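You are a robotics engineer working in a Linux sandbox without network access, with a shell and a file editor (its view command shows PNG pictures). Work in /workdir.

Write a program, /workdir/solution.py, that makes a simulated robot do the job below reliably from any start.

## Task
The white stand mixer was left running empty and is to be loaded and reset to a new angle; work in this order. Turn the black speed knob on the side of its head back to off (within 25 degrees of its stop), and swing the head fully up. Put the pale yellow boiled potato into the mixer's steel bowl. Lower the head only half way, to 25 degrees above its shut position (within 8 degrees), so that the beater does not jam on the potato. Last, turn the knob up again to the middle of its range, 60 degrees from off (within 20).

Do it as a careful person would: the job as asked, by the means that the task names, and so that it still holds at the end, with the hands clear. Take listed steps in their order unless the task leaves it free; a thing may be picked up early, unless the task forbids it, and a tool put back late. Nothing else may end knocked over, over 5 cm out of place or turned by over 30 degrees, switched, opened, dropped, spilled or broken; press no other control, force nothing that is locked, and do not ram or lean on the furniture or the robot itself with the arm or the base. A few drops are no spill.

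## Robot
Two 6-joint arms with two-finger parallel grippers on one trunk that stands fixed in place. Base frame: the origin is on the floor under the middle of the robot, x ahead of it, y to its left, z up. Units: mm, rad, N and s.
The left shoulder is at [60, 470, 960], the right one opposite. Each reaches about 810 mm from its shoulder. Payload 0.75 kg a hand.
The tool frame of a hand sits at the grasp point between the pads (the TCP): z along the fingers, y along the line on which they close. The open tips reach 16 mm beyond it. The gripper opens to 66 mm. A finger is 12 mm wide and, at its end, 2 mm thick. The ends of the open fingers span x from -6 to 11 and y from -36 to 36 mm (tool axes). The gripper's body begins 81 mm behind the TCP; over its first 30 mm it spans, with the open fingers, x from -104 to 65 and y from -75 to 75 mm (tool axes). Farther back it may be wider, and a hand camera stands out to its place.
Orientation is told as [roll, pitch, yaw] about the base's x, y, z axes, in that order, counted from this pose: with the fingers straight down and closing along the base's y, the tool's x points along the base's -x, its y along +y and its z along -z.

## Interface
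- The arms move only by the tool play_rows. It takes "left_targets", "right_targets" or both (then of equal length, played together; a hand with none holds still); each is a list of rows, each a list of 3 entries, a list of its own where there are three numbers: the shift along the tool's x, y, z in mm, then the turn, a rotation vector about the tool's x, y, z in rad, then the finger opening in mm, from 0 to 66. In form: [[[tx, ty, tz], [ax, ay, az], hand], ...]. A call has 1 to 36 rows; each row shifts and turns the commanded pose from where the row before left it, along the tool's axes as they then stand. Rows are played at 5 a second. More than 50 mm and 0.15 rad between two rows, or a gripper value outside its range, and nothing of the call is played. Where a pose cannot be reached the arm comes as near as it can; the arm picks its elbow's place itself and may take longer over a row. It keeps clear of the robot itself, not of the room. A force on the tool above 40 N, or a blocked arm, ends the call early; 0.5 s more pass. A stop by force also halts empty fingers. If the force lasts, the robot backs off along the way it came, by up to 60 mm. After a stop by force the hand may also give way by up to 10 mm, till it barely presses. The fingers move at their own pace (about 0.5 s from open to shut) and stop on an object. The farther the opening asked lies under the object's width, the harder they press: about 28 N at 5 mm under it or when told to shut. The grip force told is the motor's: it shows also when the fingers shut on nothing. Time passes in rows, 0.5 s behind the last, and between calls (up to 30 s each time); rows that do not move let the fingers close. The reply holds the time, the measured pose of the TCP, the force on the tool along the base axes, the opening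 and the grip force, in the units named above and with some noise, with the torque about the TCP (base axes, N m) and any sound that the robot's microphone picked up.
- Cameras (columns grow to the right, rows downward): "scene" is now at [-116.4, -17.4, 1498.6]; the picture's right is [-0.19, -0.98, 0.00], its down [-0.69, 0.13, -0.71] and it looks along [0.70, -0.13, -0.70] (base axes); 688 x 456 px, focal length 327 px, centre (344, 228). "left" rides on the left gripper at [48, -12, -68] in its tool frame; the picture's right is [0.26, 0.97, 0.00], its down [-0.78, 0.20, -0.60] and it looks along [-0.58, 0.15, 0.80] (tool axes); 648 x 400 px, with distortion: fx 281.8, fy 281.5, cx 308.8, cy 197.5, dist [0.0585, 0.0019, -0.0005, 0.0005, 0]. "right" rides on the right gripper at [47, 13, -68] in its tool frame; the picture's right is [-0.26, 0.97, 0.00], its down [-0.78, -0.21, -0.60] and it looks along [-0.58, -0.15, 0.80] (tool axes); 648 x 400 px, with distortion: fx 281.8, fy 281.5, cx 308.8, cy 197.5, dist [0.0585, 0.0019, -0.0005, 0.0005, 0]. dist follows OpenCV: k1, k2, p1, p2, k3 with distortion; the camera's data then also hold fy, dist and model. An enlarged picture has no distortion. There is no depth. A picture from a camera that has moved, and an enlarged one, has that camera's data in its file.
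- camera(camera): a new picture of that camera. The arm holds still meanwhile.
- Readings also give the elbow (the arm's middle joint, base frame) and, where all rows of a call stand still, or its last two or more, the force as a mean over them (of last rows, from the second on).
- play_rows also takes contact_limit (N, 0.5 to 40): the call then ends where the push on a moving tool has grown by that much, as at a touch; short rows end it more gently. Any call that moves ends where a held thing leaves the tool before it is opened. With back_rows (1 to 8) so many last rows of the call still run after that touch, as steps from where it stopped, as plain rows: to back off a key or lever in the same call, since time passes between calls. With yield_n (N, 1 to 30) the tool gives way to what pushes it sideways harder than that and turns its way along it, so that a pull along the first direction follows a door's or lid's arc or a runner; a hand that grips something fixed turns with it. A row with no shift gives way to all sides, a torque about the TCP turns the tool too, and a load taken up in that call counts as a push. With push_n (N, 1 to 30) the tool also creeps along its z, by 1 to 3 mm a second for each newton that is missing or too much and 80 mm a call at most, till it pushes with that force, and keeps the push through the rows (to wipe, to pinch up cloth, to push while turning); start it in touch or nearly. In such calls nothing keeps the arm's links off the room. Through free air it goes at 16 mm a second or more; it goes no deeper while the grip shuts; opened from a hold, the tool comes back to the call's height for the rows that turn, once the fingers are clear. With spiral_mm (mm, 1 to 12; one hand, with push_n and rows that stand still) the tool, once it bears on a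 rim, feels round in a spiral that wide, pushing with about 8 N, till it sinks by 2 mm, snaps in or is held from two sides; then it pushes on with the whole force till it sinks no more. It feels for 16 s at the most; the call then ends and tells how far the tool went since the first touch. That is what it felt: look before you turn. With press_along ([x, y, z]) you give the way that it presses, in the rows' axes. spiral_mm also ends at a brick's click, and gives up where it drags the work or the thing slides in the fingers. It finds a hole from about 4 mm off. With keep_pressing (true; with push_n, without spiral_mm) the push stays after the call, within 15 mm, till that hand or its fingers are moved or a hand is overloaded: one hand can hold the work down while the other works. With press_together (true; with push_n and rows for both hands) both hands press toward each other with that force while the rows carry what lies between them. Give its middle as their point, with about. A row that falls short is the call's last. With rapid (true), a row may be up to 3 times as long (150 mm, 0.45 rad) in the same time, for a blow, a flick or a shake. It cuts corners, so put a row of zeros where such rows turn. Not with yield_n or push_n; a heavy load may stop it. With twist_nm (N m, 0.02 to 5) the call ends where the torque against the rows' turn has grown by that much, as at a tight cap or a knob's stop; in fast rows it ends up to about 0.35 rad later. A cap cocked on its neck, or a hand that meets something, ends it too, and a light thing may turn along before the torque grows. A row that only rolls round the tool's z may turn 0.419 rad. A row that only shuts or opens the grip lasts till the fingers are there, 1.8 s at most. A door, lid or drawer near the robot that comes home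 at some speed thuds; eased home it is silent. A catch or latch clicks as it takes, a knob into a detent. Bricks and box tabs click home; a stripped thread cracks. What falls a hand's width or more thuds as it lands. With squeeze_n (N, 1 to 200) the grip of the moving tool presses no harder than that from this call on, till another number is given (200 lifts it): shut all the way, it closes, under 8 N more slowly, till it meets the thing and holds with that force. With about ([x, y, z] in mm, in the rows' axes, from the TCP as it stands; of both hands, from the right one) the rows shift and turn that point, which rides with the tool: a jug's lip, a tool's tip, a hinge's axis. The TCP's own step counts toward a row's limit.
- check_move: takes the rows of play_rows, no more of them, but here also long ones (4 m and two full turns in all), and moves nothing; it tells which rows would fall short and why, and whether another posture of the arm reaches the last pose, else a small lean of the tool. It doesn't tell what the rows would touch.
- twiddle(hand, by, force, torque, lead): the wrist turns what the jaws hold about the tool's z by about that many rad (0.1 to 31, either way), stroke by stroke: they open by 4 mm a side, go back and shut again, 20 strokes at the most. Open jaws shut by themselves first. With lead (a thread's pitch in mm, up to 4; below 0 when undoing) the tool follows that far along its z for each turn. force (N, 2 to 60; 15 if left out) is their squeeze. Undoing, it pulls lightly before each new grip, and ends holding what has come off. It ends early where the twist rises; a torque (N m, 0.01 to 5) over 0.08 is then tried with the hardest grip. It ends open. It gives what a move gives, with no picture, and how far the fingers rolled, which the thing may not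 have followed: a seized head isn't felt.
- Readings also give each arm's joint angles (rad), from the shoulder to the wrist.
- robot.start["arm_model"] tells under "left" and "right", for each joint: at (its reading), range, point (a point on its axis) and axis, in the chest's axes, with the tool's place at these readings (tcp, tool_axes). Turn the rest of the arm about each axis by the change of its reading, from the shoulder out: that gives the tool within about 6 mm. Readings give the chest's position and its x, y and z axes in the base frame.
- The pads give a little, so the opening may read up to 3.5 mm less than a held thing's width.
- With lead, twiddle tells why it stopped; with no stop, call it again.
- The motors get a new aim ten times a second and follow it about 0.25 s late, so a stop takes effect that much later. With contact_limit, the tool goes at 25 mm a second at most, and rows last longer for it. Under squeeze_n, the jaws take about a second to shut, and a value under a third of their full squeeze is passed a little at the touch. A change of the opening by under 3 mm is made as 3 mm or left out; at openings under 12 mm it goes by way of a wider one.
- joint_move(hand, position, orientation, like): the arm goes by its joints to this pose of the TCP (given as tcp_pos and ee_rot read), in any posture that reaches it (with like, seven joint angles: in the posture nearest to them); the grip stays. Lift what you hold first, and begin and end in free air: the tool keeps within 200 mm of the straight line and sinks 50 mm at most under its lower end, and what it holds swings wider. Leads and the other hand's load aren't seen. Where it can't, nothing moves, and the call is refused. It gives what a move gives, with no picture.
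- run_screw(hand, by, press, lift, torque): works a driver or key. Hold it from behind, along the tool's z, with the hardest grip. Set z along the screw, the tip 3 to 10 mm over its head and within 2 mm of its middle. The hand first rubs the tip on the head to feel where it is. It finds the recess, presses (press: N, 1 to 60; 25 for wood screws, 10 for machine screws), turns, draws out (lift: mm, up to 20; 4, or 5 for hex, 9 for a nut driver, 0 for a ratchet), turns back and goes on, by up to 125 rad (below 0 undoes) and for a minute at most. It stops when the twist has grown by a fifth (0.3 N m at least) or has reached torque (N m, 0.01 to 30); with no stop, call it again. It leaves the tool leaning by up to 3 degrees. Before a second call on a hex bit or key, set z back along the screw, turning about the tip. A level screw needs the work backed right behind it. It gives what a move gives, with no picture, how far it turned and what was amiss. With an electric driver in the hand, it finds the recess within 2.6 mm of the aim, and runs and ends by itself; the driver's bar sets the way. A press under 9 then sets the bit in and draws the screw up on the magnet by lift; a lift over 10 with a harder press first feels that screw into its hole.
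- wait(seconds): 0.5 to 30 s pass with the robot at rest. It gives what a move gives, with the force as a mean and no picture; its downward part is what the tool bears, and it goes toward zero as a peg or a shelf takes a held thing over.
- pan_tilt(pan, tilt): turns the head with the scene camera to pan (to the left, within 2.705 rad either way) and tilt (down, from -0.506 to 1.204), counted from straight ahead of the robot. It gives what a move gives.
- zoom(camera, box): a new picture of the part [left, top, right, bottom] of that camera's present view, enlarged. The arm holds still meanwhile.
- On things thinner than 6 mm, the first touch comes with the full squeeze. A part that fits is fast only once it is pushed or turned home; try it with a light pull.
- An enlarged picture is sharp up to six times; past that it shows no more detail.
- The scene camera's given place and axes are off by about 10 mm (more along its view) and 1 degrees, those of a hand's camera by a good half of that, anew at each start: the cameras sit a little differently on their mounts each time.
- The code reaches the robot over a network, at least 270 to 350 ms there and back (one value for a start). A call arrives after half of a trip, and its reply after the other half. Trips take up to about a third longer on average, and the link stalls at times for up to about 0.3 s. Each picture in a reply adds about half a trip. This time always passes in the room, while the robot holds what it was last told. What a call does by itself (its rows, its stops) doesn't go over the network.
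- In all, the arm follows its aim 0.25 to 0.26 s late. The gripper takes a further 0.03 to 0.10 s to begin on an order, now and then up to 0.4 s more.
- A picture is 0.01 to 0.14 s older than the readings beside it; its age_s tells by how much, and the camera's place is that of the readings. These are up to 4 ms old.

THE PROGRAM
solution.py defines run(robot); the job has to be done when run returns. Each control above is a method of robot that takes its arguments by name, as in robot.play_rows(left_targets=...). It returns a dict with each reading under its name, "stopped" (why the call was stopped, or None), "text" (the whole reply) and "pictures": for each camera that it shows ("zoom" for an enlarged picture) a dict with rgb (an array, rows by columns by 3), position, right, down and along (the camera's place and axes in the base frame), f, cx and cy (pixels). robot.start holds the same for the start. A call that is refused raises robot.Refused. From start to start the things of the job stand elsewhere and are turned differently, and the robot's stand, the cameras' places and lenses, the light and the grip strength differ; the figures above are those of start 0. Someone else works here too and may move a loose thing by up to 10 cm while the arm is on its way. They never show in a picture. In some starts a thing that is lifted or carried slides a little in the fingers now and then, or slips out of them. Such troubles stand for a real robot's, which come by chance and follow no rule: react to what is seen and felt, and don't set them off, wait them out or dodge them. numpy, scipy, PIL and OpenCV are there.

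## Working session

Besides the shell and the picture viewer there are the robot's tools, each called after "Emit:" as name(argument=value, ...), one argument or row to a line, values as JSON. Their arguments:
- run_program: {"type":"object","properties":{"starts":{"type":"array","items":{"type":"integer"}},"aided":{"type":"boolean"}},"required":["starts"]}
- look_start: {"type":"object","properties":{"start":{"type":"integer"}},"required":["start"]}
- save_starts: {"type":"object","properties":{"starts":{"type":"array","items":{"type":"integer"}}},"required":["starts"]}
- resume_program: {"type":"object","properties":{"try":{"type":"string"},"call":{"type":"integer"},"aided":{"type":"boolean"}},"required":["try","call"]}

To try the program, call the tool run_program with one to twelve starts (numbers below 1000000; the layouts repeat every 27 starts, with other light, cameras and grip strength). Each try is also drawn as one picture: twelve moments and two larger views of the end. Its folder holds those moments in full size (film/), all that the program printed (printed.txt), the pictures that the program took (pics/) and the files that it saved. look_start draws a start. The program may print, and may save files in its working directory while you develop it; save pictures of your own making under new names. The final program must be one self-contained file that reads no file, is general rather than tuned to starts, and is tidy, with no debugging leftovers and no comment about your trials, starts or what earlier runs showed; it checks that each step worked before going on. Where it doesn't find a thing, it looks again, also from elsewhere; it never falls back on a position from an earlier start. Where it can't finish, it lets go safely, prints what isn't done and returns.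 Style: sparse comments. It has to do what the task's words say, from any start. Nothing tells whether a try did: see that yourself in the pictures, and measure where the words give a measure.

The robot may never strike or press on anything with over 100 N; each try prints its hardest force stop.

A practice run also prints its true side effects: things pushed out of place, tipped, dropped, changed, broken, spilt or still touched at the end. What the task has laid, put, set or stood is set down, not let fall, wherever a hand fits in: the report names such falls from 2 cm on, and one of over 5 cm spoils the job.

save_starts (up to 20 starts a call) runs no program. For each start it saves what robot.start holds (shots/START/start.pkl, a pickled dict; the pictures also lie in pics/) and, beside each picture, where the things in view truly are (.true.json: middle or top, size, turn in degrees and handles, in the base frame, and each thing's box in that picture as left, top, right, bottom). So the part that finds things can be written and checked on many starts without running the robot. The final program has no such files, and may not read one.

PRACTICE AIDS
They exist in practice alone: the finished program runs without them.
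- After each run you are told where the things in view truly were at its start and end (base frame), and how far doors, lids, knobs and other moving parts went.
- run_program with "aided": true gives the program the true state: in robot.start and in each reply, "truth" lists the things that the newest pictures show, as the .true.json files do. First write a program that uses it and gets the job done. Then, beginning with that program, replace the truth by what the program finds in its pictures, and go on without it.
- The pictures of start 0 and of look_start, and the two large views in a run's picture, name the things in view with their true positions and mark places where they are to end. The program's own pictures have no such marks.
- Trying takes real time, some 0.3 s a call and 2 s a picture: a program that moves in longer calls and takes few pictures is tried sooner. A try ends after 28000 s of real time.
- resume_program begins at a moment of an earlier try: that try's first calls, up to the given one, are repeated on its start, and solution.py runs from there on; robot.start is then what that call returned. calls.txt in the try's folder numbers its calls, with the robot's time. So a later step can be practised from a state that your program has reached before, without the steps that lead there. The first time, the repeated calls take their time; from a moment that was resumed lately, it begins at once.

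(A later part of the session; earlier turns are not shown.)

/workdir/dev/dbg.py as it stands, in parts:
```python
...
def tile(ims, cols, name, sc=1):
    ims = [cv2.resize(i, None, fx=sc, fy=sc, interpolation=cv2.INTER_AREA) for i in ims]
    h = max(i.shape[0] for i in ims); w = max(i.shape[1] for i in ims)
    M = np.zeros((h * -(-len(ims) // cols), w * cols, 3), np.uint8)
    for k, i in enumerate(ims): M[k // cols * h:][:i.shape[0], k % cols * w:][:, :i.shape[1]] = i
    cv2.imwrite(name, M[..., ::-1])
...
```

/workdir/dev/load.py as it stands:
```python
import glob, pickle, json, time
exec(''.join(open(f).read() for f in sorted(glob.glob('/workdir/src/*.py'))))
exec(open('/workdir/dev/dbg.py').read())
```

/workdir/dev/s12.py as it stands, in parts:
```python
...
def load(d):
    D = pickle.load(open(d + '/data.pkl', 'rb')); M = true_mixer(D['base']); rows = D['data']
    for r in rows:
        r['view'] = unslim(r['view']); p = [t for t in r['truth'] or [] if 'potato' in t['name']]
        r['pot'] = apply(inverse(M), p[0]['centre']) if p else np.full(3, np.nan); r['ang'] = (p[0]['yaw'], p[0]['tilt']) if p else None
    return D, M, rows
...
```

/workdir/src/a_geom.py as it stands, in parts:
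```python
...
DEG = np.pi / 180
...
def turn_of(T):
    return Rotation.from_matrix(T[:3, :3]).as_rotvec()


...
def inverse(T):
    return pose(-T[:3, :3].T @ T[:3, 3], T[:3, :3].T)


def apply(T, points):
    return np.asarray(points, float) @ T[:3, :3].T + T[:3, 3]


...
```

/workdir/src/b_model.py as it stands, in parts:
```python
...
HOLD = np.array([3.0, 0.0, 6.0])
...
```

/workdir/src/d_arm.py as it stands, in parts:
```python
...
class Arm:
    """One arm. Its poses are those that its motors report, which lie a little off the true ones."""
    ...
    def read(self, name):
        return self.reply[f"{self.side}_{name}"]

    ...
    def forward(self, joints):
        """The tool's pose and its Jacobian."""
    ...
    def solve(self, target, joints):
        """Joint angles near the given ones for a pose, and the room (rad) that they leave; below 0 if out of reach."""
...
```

```bash
cd /workdir && cat > dev/s13.py <<'EOF'
__name__ = 'x'
exec(open('/workdir/dev/s12.py').read())
class R: pass
st_ = pickle.load(open('shots/5/start.pkl', 'rb')); rb = R(); rb.start = st_
A = Arm(rb, 'right', dict(st_))
for d in sorted(glob.glob('runs/030_*')):
    D, M, rows = load(d); print(d)
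    Js = [A.forward(r['joints'])[1] for r in rows]
    err = np.array([apply(M, r['pot']) - apply(r['tool'], HOLD) for r in rows])
    for name, ks, ref in (('one', [5], D['mixer']), ('all', [1, 2, 3, 4, 5, 6], D['mixer'])):
        S = np.array([0.5, 0.5, 1e-3, 0.5, 3, 3, 3]) * DEG
        H = np.vstack([Js[k][3:] / 200 for k in ks]); y = np.concatenate([turn_of(ref @ inverse(rows[k]['est'])) for k in ks])
        N = np.diag(np.tile([0.5, 0.5, 1.0], len(ks)) * DEG) ** 2 * len(ks)
        dq = np.diag(S ** 2) @ H.T @ np.linalg.solve(H @ np.diag(S ** 2) @ H.T + N, y)
        pred = np.array([J[:3] @ dq for J in Js])
        left = (err - pred) @ M[:3, :3]
        print(' ', name, dq / DEG, 'left at 1,2,9,12:', *(left[k] - left[5] for k in (1, 2, 9, 12)), 'abs', left[5])
    # best possible with offsets: fit to truth
    H = np.vstack([np.c_[J[:3], r['tool'][:3, :3]] for J, r in zip(Js, rows)]); S = np.r_[np.array([1, 1, 1e-3, 1, 3, 3, 3]) * DEG, 3, 3, 3]
    x = np.diag(S ** 2) @ H.T @ np.linalg.solve(H @ np.diag(S ** 2) @ H.T + 0.25 * np.eye(len(H)), err.ravel())
    print('  truth fit', x[:7] / DEG, x[7:], 'rms %.1f' % np.std(err.ravel() - H @ x))
EOF
python3 dev/s13.py
```

```text
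runs/030_start116
  one [-0.1 -0.2  0.0 -0.2  4.1 -0.9 -0.3] left at 1,2,9,12: [ 2.2  0.4  2.0] [ 2.5  1.4 -0.1] [-2.4 -1.7  2.4] [-2.0 -3.1  6.4] abs [-11.7   6.9  -4.8]
  all [-0.1 -0.2  0.0 -0.2  3.8 -0.9  0.0] left at 1,2,9,12: [ 2.5  0.3  2.0] [ 2.5  1.3 -0.1] [-1.9 -1.8  2.4] [-1.2 -3.0  6.1] abs [-12.0   6.6  -4.2]
  truth fit [-0.9 -0.2  0.0  0.2  2.6 -0.3  0.0] [ 0.3 -0.4 -5.2] rms 0.3
runs/030_start146
  one [-0.1 -0.1  0.0 -0.1  4.7  1.0  1.1] left at 1,2,9,12: [ 1.0  0.1 -2.1] [ 1.3  0.5 -1.8] [-4.7 -0.2 -1.0] [-7.2  2.1 -0.4] abs [-6.8  7.1 -2.3]
  all [-0.1 -0.1  0.0 -0.1  4.8  1.0  1.1] left at 1,2,9,12: [ 1.0  0.1 -1.9] [ 1.3  0.5 -1.6] [-4.8 -0.1 -1.0] [-7.5  2.3 -0.3] abs [-7.0  7.4 -3.5]
  truth fit [-1.1  0.1  0.0 -0.1  2.5 -0.5  0.0] [ 2.0 -1.0 -4.3] rms 0.5
runs/030_start150
  one [ 0.0 -0.1  0.0 -0.1  0.7 -1.6 -1.1] left at 1,2,9,12: [ 1.0 -1.1 -0.4] [-0.2 -0.7  0.1] [ 0.3  1.4 -3.7] [-1.4  2.2 -4.3] abs [  9.2  10.1   1.7]
  all [-0.0 -0.1  0.0 -0.1  0.4 -1.8 -1.0] left at 1,2,9,12: [ 1.0 -1.2 -0.3] [-0.3 -0.7  0.1] [ 0.7  1.1 -3.3] [-0.4  1.9 -4.0] abs [ 8.9  9.7  2.3]
  truth fit [ 0.4  0.1  0.0  0.5  1.1 -3.9  0.0] [-1.3 -0.3 -7.2] rms 0.5
runs/030_start152
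  one [-0.1 -0.3  0.0 -0.3  2.0 -1.7 -4.3] left at 1,2,9,12: [ 3.4 -1.2  2.4] [ 2.9  1.0  0.9] [ 1.6 -1.5  3.0] [ 4.5 -2.6  4.5] abs [-12.0   6.9  -2.3]
  all [-0.0 -0.3  0.0 -0.3  2.6 -1.5 -4.8] left at 1,2,9,12: [ 3.0 -0.9  2.0] [ 3.0  1.0  0.8] [ 0.7 -1.2  2.7] [ 2.5 -2.1  4.4] abs [-11.4   7.7  -3.5]
  truth fit [-0.7 -0.0  0.0  0.3  2.8 -1.5  0.0] [ 0.0 -2.0 -7.5] rms 0.4
runs/030_start156
  one [-0.0 -0.0  0.0 -0.0  0.3 -0.3 -1.0] left at 1,2,9,12: [ 1.5  0.7  1.9] [ 0.8  0.9  0.6] [-1.1 -2.1  3.1] [-0.1  0.3  3.9] abs [-5.3  3.3 -3.8]
  all [-0.0 -0.0  0.0 -0.0  0.2 -0.3 -0.7] left at 1,2,9,12: [ 1.5  0.7  1.9] [ 0.8  0.9  0.6] [-1.0 -2.1  3.1] [-0.0  0.2  3.9] abs [-5.2  3.3 -3.7]
  truth fit [-0.1  0.0  0.0 -0.0  0.4 -0.3  0.0] [ 4.0  0.0 -3.9] rms 0.3
runs/030_start165
  one [ 0.1  0.0  0.0  0.0 -1.0 -1.5  0.1] left at 1,2,9,12: [-2.5 -0.3  1.5] [-0.6 -0.2  0.5] [-0.4 -0.6  2.0] [-1.6 -0.3  2.2] abs [ 8.0  1.8 -2.9]
  all [ 0.1 -0.0  0.0 -0.0 -1.0 -1.2  0.1] left at 1,2,9,12: [-2.1 -0.2  1.0] [-0.5 -0.2  0.5] [-0.4 -0.1  1.1] [-2.2  0.7  0.9] abs [ 8.5  2.0 -2.9]
  truth fit [ 0.8  0.0  0.0  0.1 -1.7 -1.2 -0.0] [ 0.7  1.1 -0.4] rms 0.4
```

```bash
cd /workdir && ls && ls src dev && wc -l src/*.py && cat mk.sh && ls runs | tail -20
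```

```text
__pycache__
dev
mk.sh
pics
runs
shots
solution.py
src
start0
tmp
dev:
ba0.py
ba1.py
ba2.py
ba3.py
ba4.py
base.py
col.py
col2.py
dbg.py
e1.py
e10.py
e11.py
e2.py
e3.py
e4.py
e5.py
e6.py
e7.py
e8.py
e9.py
edge.py
hooks.py
ik1.py
kin.py
load.py
m1.py
m2.py
mont.py
neb.py
neb1.py
neb2.py
neb3.py
neb4.py
neb5.py
neb6.py
neb7.py
opt1.py
opt2.py
opt3.py
p1.py
p2.py
p3.py
p4.py
p5.py
plan1.py
q1.py
q2.py
r1.py
r2.py
r3.py
r4.py
s1.py
s10.py
s11.py
s12.py
s13.py
s2.py
s3.py
s4.py
s5.py
s6.py
s7.py
s8.py
s9.py
t1.py
t2.py
t3.py
t4.py
t5.py
t6.py
t7.py
t8.py
x1.py
x2.py
x3.py

src:
a_geom.py
b_model.py
c_view.py
c_wpotato.py
d_arm.py
e_job.py
  145 src/a_geom.py
   73 src/b_model.py
  202 src/c_view.py
   73 src/c_wpotato.py
  182 src/d_arm.py
  355 src/e_job.py
 1030 total
#!/bin/bash
cd /workdir; cat src/*.py dev/dbg.py dev/hooks.py "$@" > solution.py; python3 -m py_compile solution.py && echo built
027_start156
027_start157
027_start158
027_start159
027_start160
027_start161
028_start150
028_start152
029_start150
029_start152
029_start155
029_start156
029_start162
029_start165
030_start116
030_start146
030_start150
030_start152
030_start156
030_start165
```

```bash
cd /workdir && cat src/*.py | head -520
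```

```text
"""Switch the stand mixer off, raise its head, load the potato, half lower the head, switch it on.

Things are located by fitting their outlines to pictures. The head camera finds them; before
each touch the hand's own camera, calibrated on its fingertips, measures them again.
Units are mm and rad; poses are 4 x 4 matrices.
"""
import contextlib
import copy
import warnings

import cv2
import numpy as np
from scipy.optimize import least_squares
from scipy.spatial import ConvexHull
from scipy.spatial.transform import Rotation

DEG = np.pi / 180
X, Y, Z = np.eye(3)
FINGERS_DOWN = np.diag([-1.0, 1.0, -1.0])
OPEN = 66.0


class Trouble(Exception):
    """A step could not be done."""


# ---------------------------------------------------------------- geometry

def unit(v):
    v = np.asarray(v, float)
    return v / np.linalg.norm(v, axis=-1, keepdims=True)


def pose(position=(0, 0, 0), axes=np.eye(3)):
    T = np.eye(4)
    T[:3, :3], T[:3, 3] = axes, position
    return T


def shift(x=0, y=0, z=0):
    return pose((x, y, z))


def turn(vector):
    return pose(axes=cv2.Rodrigues(np.asarray(vector, float))[0])


def turn_of(T):
    return Rotation.from_matrix(T[:3, :3]).as_rotvec()


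def aim(position, z, x):
    z = unit(z)
    x = unit(x - z * np.dot(x, z))
    return pose(position, np.column_stack([x, np.cross(z, x), z]))


def inverse(T):
    return pose(-T[:3, :3].T @ T[:3, 3], T[:3, :3].T)


def apply(T, points):
    return np.asarray(points, float) @ T[:3, :3].T + T[:3, 3]


def nudge(T, step, about):
    """T moved by step[:3] and turned by step[3:] about a point, all in the outer frame."""
    return pose(about + step[:3]) @ turn(step[3:]) @ pose(-about) @ T


def side_of(axis):
    return X if abs(axis[0]) < 0.8 * np.linalg.norm(axis) else Y


def ring(centre, axis, radius, count=24):
    t = np.arange(count) * 2 * np.pi / count
    return apply(aim(centre, axis, side_of(axis)), radius * np.column_stack([np.cos(t), np.sin(t), 0 * t]))


def box(xs, ys, zs):
    return np.array([(x, y, z) for x in xs for y in ys for z in zs], float)


def slab(back, front, half_width, chamfer, z):
    corners = ((back, half_width - chamfer), (back + chamfer, half_width),
               (front - chamfer, half_width), (front, half_width - chamfer))
    return np.array([(x, s * y, z) for s in (1, -1) for x, y in corners], float)


class Solid:
    """A convex part. tone: -1 darker than its surroundings, 0 either, None has no outline to match."""

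    def __init__(self, name, tone, *points):
        self.name, self.tone, self.points = name, tone, np.vstack(points)
        hull = ConvexHull(self.points)
        self.planes, self.faces, self.neighbours = hull.equations, hull.simplices, hull.neighbors

    def moved(self, T):
        twin = copy.copy(self)
        twin.points, twin.planes = apply(T, self.points), self.planes @ inverse(T)
        return twin

    def distance(self, points):
        return (points @ self.planes[:, :3].T + self.planes[:, 3]).max(-1)

    def crosses(self, starts, ways):
        num = -(starts @ self.planes[:, :3].T + self.planes[:, 3])
        den = ways @ self.planes[:, :3].T
        t = num / np.where(np.abs(den) < 1e-9, 1e-9, den)
        return np.where(den < 0, t, 0).max(1).clip(0) < np.where(den >= 0, t, 1).min(1).clip(None, 1)

    def silhouette(self, eye, spacing):
        """Places along the outline as seen from eye, with their tangents and outward normals."""
        front = self.planes @ np.r_[eye, 1] > 0
        face, corner = np.nonzero(front[:, None] & ~front[self.neighbours])
        start, end = (self.points[self.faces[face, (corner + i) % 3]] for i in (1, 2))
        ends = np.r_[0, np.cumsum(np.linalg.norm(end - start, axis=1))]
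        s = np.arange(spacing / 2, ends[-1], spacing)
        k = np.searchsorted(ends, s, "right") - 1
        tangent = unit(end[k] - start[k])
        place = start[k] + (s - ends[k])[:, None] * tangent
        normal = unit(np.cross(tangent, eye - place))
        return place, tangent, normal * np.sign(((place - self.points.mean(0)) * normal).sum(1))[:, None]


def outline(parts, eye, spacing):
    """Visible outline points from eye, as rows of place, tangent, outward normal and tone."""
    screens = [part for part in parts if part.distance(eye) > 0]
    found = [np.zeros((0, 10))]
    for part in parts:
        if part.tone is None:
            continue
        place, tangent, normal = part.silhouette(eye, spacing)
        sight = eye - place
        keep = np.abs((tangent * unit(sight)).sum(1)) < 0.95
        beside = place + 0.3 * normal + 0.002 * sight
        for other in screens:
            if other is not part:
                keep &= ~other.crosses(beside, sight)
                if other.name == part.name:
                    keep &= ~other.crosses(beside, -sight)
        found.append(np.column_stack([place, tangent, normal, np.full(len(place), part.tone)])[keep])
    return np.vstack(found)


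# ---------------------------------------------------------------- the things
# The mixer's frame has its origin on the hinge, x toward the nose, y toward the knob's side, z up.

KNOB = np.array([50.0, 0.0, 56.0])
FIN_TOP = 84.0
HANDLE = np.array([302.0, 0.0, 56.0])
BOWL = np.array([206.0, 0.0, -41.0])
TABLE_Z = -232.0
HEAD_UP, HEAD_HALF = 50 * DEG, 25 * DEG
KNOB_MIDDLE = 60 * DEG
POTATO_RADII = np.array([25.0, 28.5, 21.5])
POTATO_SQUEEZE = 5.0
HOLD = np.array([3.0, 0.0, 6.0])


def lifted(angle):
    return turn(-angle * Y)


def knob_frame(angle):
    """In the head's frame; z is the pointer."""
    return pose(KNOB) @ turn(-angle * Y)


def tubes(name, tone, line, radius):
    line = np.asarray(line, float)
    return [Solid(name, tone, ring(a, b - a, radius, 12), ring(b, b - a, radius, 12)) for a, b in zip(line, line[1:])]


def head_solids():
    shell = Solid("shell", 0, slab(0, 271, 60, 11, -1), slab(-30, 273, 61, 11, 36),
                  slab(-33, 273, 61, 11, 81), slab(-29, 225, 57.5, 11, 116.5))
    bend = [(292 + 10 * np.sin(t), 24 + 10 * np.cos(t), 56) for t in np.linspace(0, np.pi / 2, 4)]
    half = np.array([(275, 34, 56)] + bend)
    handle = tubes("handle", -1, np.vstack([half, half[::-1] * (1, -1, 1)]), 5.3)
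    dial = Solid("dial", 0, ring(KNOB + 61.8 * Y, Y, 34.3, 48), ring(KNOB + 62.3 * Y, Y, 34.3, 48))
    knob = Solid("knob", -1, ring(KNOB + 62.3 * Y, Y, 15.3), ring(KNOB + 75.5 * Y, Y, 14.4))
    hub = Solid("hub", -1, ring((206, 0, -1), Z, 44, 40), ring((206, 0, -25.4), Z, 44, 40))
    return [shell, dial, knob, hub] + handle


HEAD = head_solids()
VENTS = [Solid(f"vent{i}", -1, box((2.9 + 14.1 * i, 9.7 + 14.1 * i), (-40, 40), (116.6, 116.9))) for i in range(6)]
STAND = [Solid("rim", 0, ring(BOWL, Z, 99, 64), ring(BOWL - 0.5 * Z, Z, 99, 64)),
         Solid("bowl", 0, *(ring((206, 0, z), Z, r, 48) for r, z in
                            ((98.6, -41.6), (99, -70), (98, -100), (91.5, -130), (80, -158), (62, -177)))),
         Solid("column", 0, slab(-6, 89, 63, 10, -192), slab(-22, 77, 52, 10, -8))]
BASE = Solid("base", None, box((-30, 310), (-110, 110), (TABLE_Z, -192)))


def mixer_parts(head_angle):
    return [solid.moved(lifted(head_angle)) for solid in HEAD + VENTS] + STAND


def potato_solid(margin):
    return Solid("potato", None, *(ring(z * Z, Z, np.sqrt(1 - z * z), 16) * (POTATO_RADII.max() + margin)
                                   for z in np.linspace(-0.98, 0.98, 9)))


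def finger_solids(gap):
    return [Solid("finger", None, box((-3, 11), (s * (gap / 2 - 2), s * (gap / 2 + 3)), (18,)),
                  box((-22, 24), (s * (gap / 2 - 2), s * (gap / 2 + 34)), (-48,))) for s in (1, -1)]


def fingertip_outline():
    corners = np.array([(-10.9, 35.5, -14), (-1.2, 33, 15.7), (9.3, 33, 15.7), (15.1, 46.4, -14)])
    rows = []
    for line in (corners, corners * (1, -1, 1)):
        for a, b, count in zip(line, line[1:], (24, 10, 24)):
            rows += [np.r_[a + t * (b - a), unit(b - a), Z, 0] for t in np.linspace(0.08, 0.92, count)]
    return np.array(rows)


# ---------------------------------------------------------------- pictures

def camera_pose(picture):
    return aim(picture["position"], picture["along"], np.array(picture["right"]))


class View:
    """A picture with its camera. screens are solids known to stand in the way."""

    def __init__(self, picture, camera=None, screens=()):
        self.rgb, self.screens = picture["rgb"], screens
        self.camera = camera_pose(picture) if camera is None else camera
        self.eye = self.camera[:3, 3]
        self.focal = np.array([picture["f"], picture.get("fy") or picture["f"]])
        self.centre = np.array([picture["cx"], picture["cy"]])
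        self.dist = np.zeros(5) if picture.get("dist") is None else np.array(picture["dist"], float)
        self.size = np.array(self.rgb.shape[1::-1])
        self.image = cv2.GaussianBlur(np.sqrt(self.rgb.astype(np.float32) / 255), (0, 0), 0.9)

    def project(self, points):
        c = apply(inverse(self.camera), points)
        x, y = (c[..., i] / np.maximum(c[..., 2], 1) for i in (0, 1))
        k1, k2, p1, p2, k3 = self.dist
        r = np.minimum(x * x + y * y, 4)
        g = 1 + k1 * r + k2 * r ** 2 + k3 * r ** 3
        bent = [x * g + 2 * p1 * x * y + p2 * (r + 2 * x * x), y * g + p1 * (r + 2 * y * y) + 2 * p2 * x * y]
        return np.stack(bent, -1) * self.focal + self.centre

    def rays(self, pixels):
        flat = ((np.asarray(pixels, float) - self.centre) / self.focal).reshape(-1, 1, 2)
        flat = cv2.undistortPoints(flat, np.eye(3), self.dist).reshape(-1, 2)
        return unit(np.column_stack([flat, np.ones(len(flat))])) @ self.camera[:3, :3].T

    def shows(self, pixels, margin=4):
        return ((pixels > margin) & (pixels < self.size - 1 - margin)).all(-1)

    def sample(self, pixels):
        p = pixels.astype(np.float32)
        return cv2.remap(self.image, p[..., 0], p[..., 1], cv2.INTER_LINEAR, borderMode=cv2.BORDER_REPLICATE)

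    def trace(self, T, edges):
        """The outline points that fall in the picture, with their pixels and normals there."""
        place = edges[:, :3]
        pixel = self.project(apply(T, place))
        along = self.project(apply(T, place + 0.1 * edges[:, 3:6])) - pixel
        normal = unit(along[:, ::-1] * (1, -1) + 1e-9)
        outward = self.project(apply(T, place + 0.1 * edges[:, 6:9])) - pixel
        normal *= np.where((outward * normal).sum(1) < 0, -1, 1)[:, None]
        keep = self.shows(pixel)
        return edges[keep], pixel[keep], normal[keep]

    def nearest_edges(self, pixel, normal, tone, reach):
        """How far along each normal the best edge lies, and its contrast."""
        s = np.arange(-reach - 1.5, reach + 1.6, 0.5)
        line = pixel[:, None] + s[None, :, None] * normal[:, None]
        along = normal[:, None, ::-1] * (1, -1)
        colour = sum(self.sample(line + o * along) for o in (-1.5, 0, 1.5)) / 3
        step = colour[:, :-2] - colour[:, 2:]
        contrast = np.where(tone[:, None] == 0, np.sqrt((step ** 2).mean(2)), tone[:, None] * step.mean(2))
        s = s[1:-1]
        a, b, c = contrast[:, :-2], contrast[:, 1:-1], contrast[:, 2:]
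        merit = np.where((b >= a) & (b >= c) & (b > 0), np.sqrt(np.abs(b)), 0) * np.exp(-0.5 * (s[1:-1] / reach) ** 2)
        k, i = merit.argmax(1), np.arange(len(pixel))
        a, b, c = a[i, k], b[i, k], c[i, k]
        offset = s[k + 1] + 0.5 * np.clip(0.5 * (a - c) / np.minimum(a - 2 * b + c, -1e-6), -1, 1)
        return offset, b * (merit[i, k] > 0)

    def direction_maps(self, shrink):
        gx, gy = (cv2.Sobel(self.image, -1, *d) / 8 for d in ((1, 0), (0, 1)))
        power = (gx ** 2 + gy ** 2).mean(2) + 0.008 ** 2
        maps = np.dstack([(gx ** 2 - gy ** 2).mean(2) / power, 2 * (gx * gy).mean(2) / power,
                          gx.mean(2) / np.sqrt(power), gy.mean(2) / np.sqrt(power)])
        return cv2.GaussianBlur(maps, (0, 0), 0.7 * shrink)[::shrink, ::shrink]


def scan(view, guesses, window, shrink, keep):
    """Slide each guess (pose, outline) over the picture; the best poses come first."""
    w = int(window / shrink)
    maps = np.pad(view.direction_maps(shrink), ((w, w + 1), (w, w + 1), (0, 0)))
    patches = np.lib.stride_tricks.sliding_window_view(maps, (2 * w + 1, 2 * w + 1), (0, 1))
    found = []
    for T, edges in guesses:
        edges, pixel, normal = view.trace(T, edges)
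        if len(edges) < 20:
            continue
        (nx, ny), tone = normal.T, edges[:, 9]
        weights = np.column_stack([nx ** 2 - ny ** 2, 2 * nx * ny, -tone * nx, -tone * ny])
        u, v = np.round(pixel / shrink).astype(int).T
        score = np.tensordot(weights.astype(np.float32), patches[v, u], 2) / (len(edges) + 30)
        dv, du = np.unravel_index(score.argmax(), score.shape)
        middle = apply(T, edges[:, :3].mean(0))
        way = view.rays(view.project(middle) + (np.array([du, dv]) - w) * shrink)[0]
        depth = (middle - view.eye) @ view.camera[:3, 2]
        found.append((score.max(), pose(view.eye + way * depth / (way @ view.camera[:3, 2]) - middle) @ T))
    return [T for _, T in sorted(found, key=lambda item: -item[0])[:keep]]


def refine(view, outline_at, T, expected, about, spread, reaches=(9, 7, 5, 4, 3, 2)):
    """Pull an outline onto the picture's edges. spread: how far (mm, rad) T may lie from expected.

    Returns the pose and the share of the outline that has an edge under it."""
    stiffness = 1 / np.repeat(spread, 3) ** 2
    for count, reach in enumerate(reaches):
        if count % 3 == 0:
            model = outline_at(T)
        edges, pixel, normal = view.trace(T, model)
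        if len(edges) < 50:
            return T, 0.0
        offset, contrast = view.nearest_edges(pixel, normal, edges[:, 9], reach)
        goal, trust = pixel + offset[:, None] * normal, np.minimum(contrast / 0.02, 1) ** 2

        def miss(P):
            return ((view.project(apply(P, edges[:, :3])) - goal) * normal).sum(1)

        J = np.column_stack([(miss(nudge(T, 1e-4 * e, about)) - miss(T)) / 1e-4 for e in np.eye(6)])
        for _ in range(4):
            r = miss(T)
            weight = 0.15 * trust / (1 + (r / (0.35 * reach)) ** 2)
            off = T @ inverse(expected)
            away = np.r_[apply(off, about) - about, turn_of(off)]
            curvature = J.T @ (weight[:, None] * J) + np.diag(stiffness)
            T = nudge(T, -np.linalg.solve(curvature, J.T @ (weight * r) + stiffness * away), about)
    return T, float(np.mean((np.abs(miss(T)) < 1.3) & (contrast > 0.008)))


def best_fit(view, outline_at, guesses, expected, about, spread):
    fits = [refine(view, outline_at, T, T if expected is None else expected, about, spread) for T in guesses]
    return max(fits, key=lambda fit: fit[1], default=(expected, 0.0))


def outline_for(view, solids, spacing):
    def outline_at(T):
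        back = inverse(T)
        return outline(solids + [solid.moved(back) for solid in view.screens], apply(back, view.eye), spacing)
    return outline_at


def upright(T):
    return aim(T[:3, 3], Z, T[:3, 0])


def locate(view, solids, expected, about, doubt):
    """Where the solids lie, if their point `about` is within doubt (mm) of where expected; with the support."""
    outline_at = outline_for(view, solids, 3)
    edges, centre = outline_at(expected), apply(expected, about)
    sight = unit(centre - view.eye)
    guesses = [(nudge(expected, np.r_[d * sight, roll * sight], centre), edges)
               for d in np.linspace(-doubt, doubt, 11) for roll in np.linspace(-doubt, doubt, 5) * 0.13 * DEG]
    window = min(doubt * view.focal[0] / np.linalg.norm(centre - view.eye), 110)
    return best_fit(view, outline_at, scan(view, guesses, window, 3, 6), expected, centre, (doubt, 0.06))


def track(view, solids, expected, about):
    """Correct a pose that is already good to a few mm; with the support."""
    return refine(view, outline_for(view, solids, 2), expected, expected, about, (4, 0.012), (16, 12, 9, 7, 5, 4, 3, 2))


def search_mixer(view):
    """The shut mixer anywhere within the arms' reach, with its knob toward the robot."""
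    outline_at = outline_for(view, mixer_parts(0), 9)
    guesses = []
    for yaw in np.arange(85, 186, 10) * DEG:
        for x in (430, 650):
            for y in (-330, -110, 110, 330):
                at = shift(x, y, 1000) @ turn(yaw * Z) @ shift(-120)
                edges = outline_at(at)
                guesses += [(pose((k - 1) * (at[:3, 3] - view.eye)) @ at, edges) for k in (0.86, 0.93, 1, 1.07, 1.15)]
    guesses = scan(view, guesses, 0.17 * view.focal[0], 2, 20)
    fits = [refine(view, outline_at, T, T, T[:3, 3], (60, 0.06), (5, 4, 3, 3, 2, 2)) for T in guesses]
    return max(fits, key=lambda fit: fit[1], default=(None, 0.0))


def fit_head(view, mixer):
    """The pose of the head at whichever angle it stands, with the support."""
    outline_at, middle = outline_for(view, HEAD, 4), apply(mixer, (100, 0, 100))
    heads = [mixer @ lifted(angle) for angle in np.arange(0, 53, 2.5) * DEG]
    window = 45 * view.focal[0] / np.linalg.norm(middle - view.eye)
    guesses = scan(view, [(T, outline_at(T)) for T in heads], window, 3, 4)
    return best_fit(view, outline_at, guesses, None, middle, (20, 0.04))


def fit_mount(view):
    """The true pose of a hand's camera in the tool frame, from a view given in that frame."""
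    edges = fingertip_outline()
    guesses = [(pose(d * view.camera[:3, 2]), edges) for d in range(-16, 17, 2)]
    T, support = best_fit(view, lambda _: edges, scan(view, guesses, 56, 2, 4), np.eye(4), view.eye, (5, 0.008))
    return inverse(T) @ view.camera if support > 0.6 else view.camera


def fin_angle(view, head):
    """The knob's setting, from the way that the edges of its fin run."""
    s = np.arange(-12, 12.01, 0.25)
    x, z = np.meshgrid(s, s)
    face = np.stack([x, np.full(x.shape, FIN_TOP), z], -1) + KNOB
    grey = view.sample(view.project(apply(head, face))).mean(2)
    gz, gx = np.gradient(cv2.GaussianBlur(grey, (0, 0), 1))
    weight = np.hypot(gx, gz) * (np.hypot(x, z) < 11)
    angles = np.arange(-30, 150) * DEG
    votes = [(weight * np.exp(30 * (np.cos(2 * (np.arctan2(gz, gx) - angle)) - 1))).sum() for angle in angles]
    return angles[np.argmax(votes)]


def yellow_mask(view):
    red, green, blue = np.moveaxis(np.log(view.image ** 2 + 0.015), 2, 0)
    warm, yellow = red - green, 2 * green - red - blue
    yellow = yellow - np.median(yellow[np.abs(red - blue) < 0.6])
    mask = (yellow > 0.15) & (warm > -0.12) & (warm < 0.3) & (green > np.log(0.13))
    return cv2.morphologyEx(mask.astype(np.uint8), cv2.MORPH_OPEN, np.ones((5, 5), np.uint8))


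def yellow_blobs(view):
    """The bulging parts of the outlines (pixels) of pale yellow patches."""
    for contour in cv2.findContours(yellow_mask(view), cv2.RETR_EXTERNAL, cv2.CHAIN_APPROX_NONE)[0]:
        hull, rim = cv2.convexHull(contour), contour[::1 + len(contour) // 200, 0].astype(float)
        depth = np.array([cv2.pointPolygonTest(hull, tuple(pixel), True) for pixel in rim])
        yield rim[(depth < 1.5 + len(contour) / 300) & view.shows(rim, 1)]


def fit_potato(view, rays, height, doubt):
    """The pose of a lying potato with this outline, and the share of its outline that is seen."""
    axis = np.linalg.lstsq(rays, np.ones(len(rays)), rcond=None)[0]
    way, spread = unit(axis), np.arccos(min(1 / np.linalg.norm(axis), 0.99999))
    slack = 0.025 + 0.6 / view.focal[0] / spread

    def miss(x):
        squash = turn(x[3] * Z)[:3, :3] / POTATO_RADII
        return (np.linalg.norm(np.cross((x[:3] - view.eye) @ squash, unit(rays @ squash)), axis=1) - 1) / slack

    def cost(x):
        return np.r_[np.arctan(miss(x)) * np.sqrt(8 / len(rays)), (x[2] - height) / doubt]

    start = view.eye + way * POTATO_RADII.mean() / np.sin(spread)
    x = min((least_squares(cost, np.r_[start, yaw], x_scale=(5, 5, 5, 1), max_nfev=40) for yaw in (0, 1, 2)),
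            key=lambda fit: fit.cost).x
    around = rays[np.abs(miss(x)) < 1.5] @ aim(view.eye, x[:3] - view.eye, side_of(way))[:3, :2]
    sectors = np.histogram(np.arctan2(*around.T), 20, (-np.pi, np.pi))[0]
    return pose(x[:3]) @ turn(x[3] * Z), float(np.mean(sectors > 0))


def find_potato(view, near, within, doubt, least=0.6):
    """The potato's pose if it lies within that far of a point and at about its height, else None."""
    found = []
    for rim in yellow_blobs(view):
        if len(rim) < 24:
            continue
        rays = view.rays(rim)
        for screen in view.screens:
            rays = rays[~screen.crosses(view.eye + 0 * rays, 2000 * rays)]
        if len(rays) < 24 or np.linalg.norm(np.cross(near - view.eye, unit(rays.mean(0)))) > within + 20:
            continue
        T, share = fit_potato(view, rays, near[2], doubt)
        if share >= least and abs(T[2, 3] - near[2]) < 3 * doubt and np.linalg.norm(T[:3, 3] - near) < within:
            found.append((share, T))
    return max(found, key=lambda item: item[0], default=(0, None))[1]


def yellow_in_bowl(view, mixer):
    """The share of the bowl's opening in which the potato or its reflection shows."""
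    opening = np.zeros(view.rgb.shape[:2], np.uint8)
    cv2.fillConvexPoly(opening, view.project(apply(mixer, ring(BOWL, Z, 88))).astype(np.int32), 1)
    return (yellow_mask(view) & opening).sum() / max(opening.sum(), 1)


def neighbours_of(view, potato):
    """Where strongly coloured things lie round the potato, as level offsets from it."""
    offsets = np.mgrid[-120:121:6, -120:121:6, 0:1].reshape(3, -1).T
    places = potato[:3, 3] + offsets
    pixels = view.project(places)
    colour = np.log(view.sample(pixels[None])[0] ** 2 + 0.03)
    hue = colour - colour.mean(1, keepdims=True)
    coloured = np.linalg.norm(hue - np.median(hue, 0), axis=1) > 0.4
    hidden = potato_solid(5).moved(potato).crosses(view.eye + 0 * places, 2 * (places - view.eye))
    return offsets[coloured & ~hidden & view.shows(pixels)]


# ---------------------------------------------------------------- arms

def between(A, B, stride, twist):
    """Poses from A (left out) to B in even steps."""
    D = inverse(A) @ B
    count = int(np.ceil(max(np.linalg.norm(D[:3, 3]) / stride, np.linalg.norm(turn_of(D)) / twist, 1)))
    return [A @ pose(D[:3, 3] * t) @ turn(turn_of(D) * t) for t in np.arange(1, count + 1) / count]


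def gap_between(A, B):
    D = inverse(A) @ B
    return np.linalg.norm(D[:3, 3]), np.linalg.norm(turn_of(D))


def twist_between(A, B):
    return np.r_[B[:3, 3] - A[:3, 3], 200 * turn_of(B @ inverse(A))]


class Arm:
    """One arm. Its poses are those that its motors report, which lie a little off the true ones."""

    def __init__(self, robot, side, reply):
        self.robot, self.side, self.reply = robot, side, reply
        self.opening = OPEN
        self.rest, self.rest_joints = self.tool, self.joints
        self.model = robot.start["arm_model"][side]
        self.chest = np.array(robot.start["chest position"])
```

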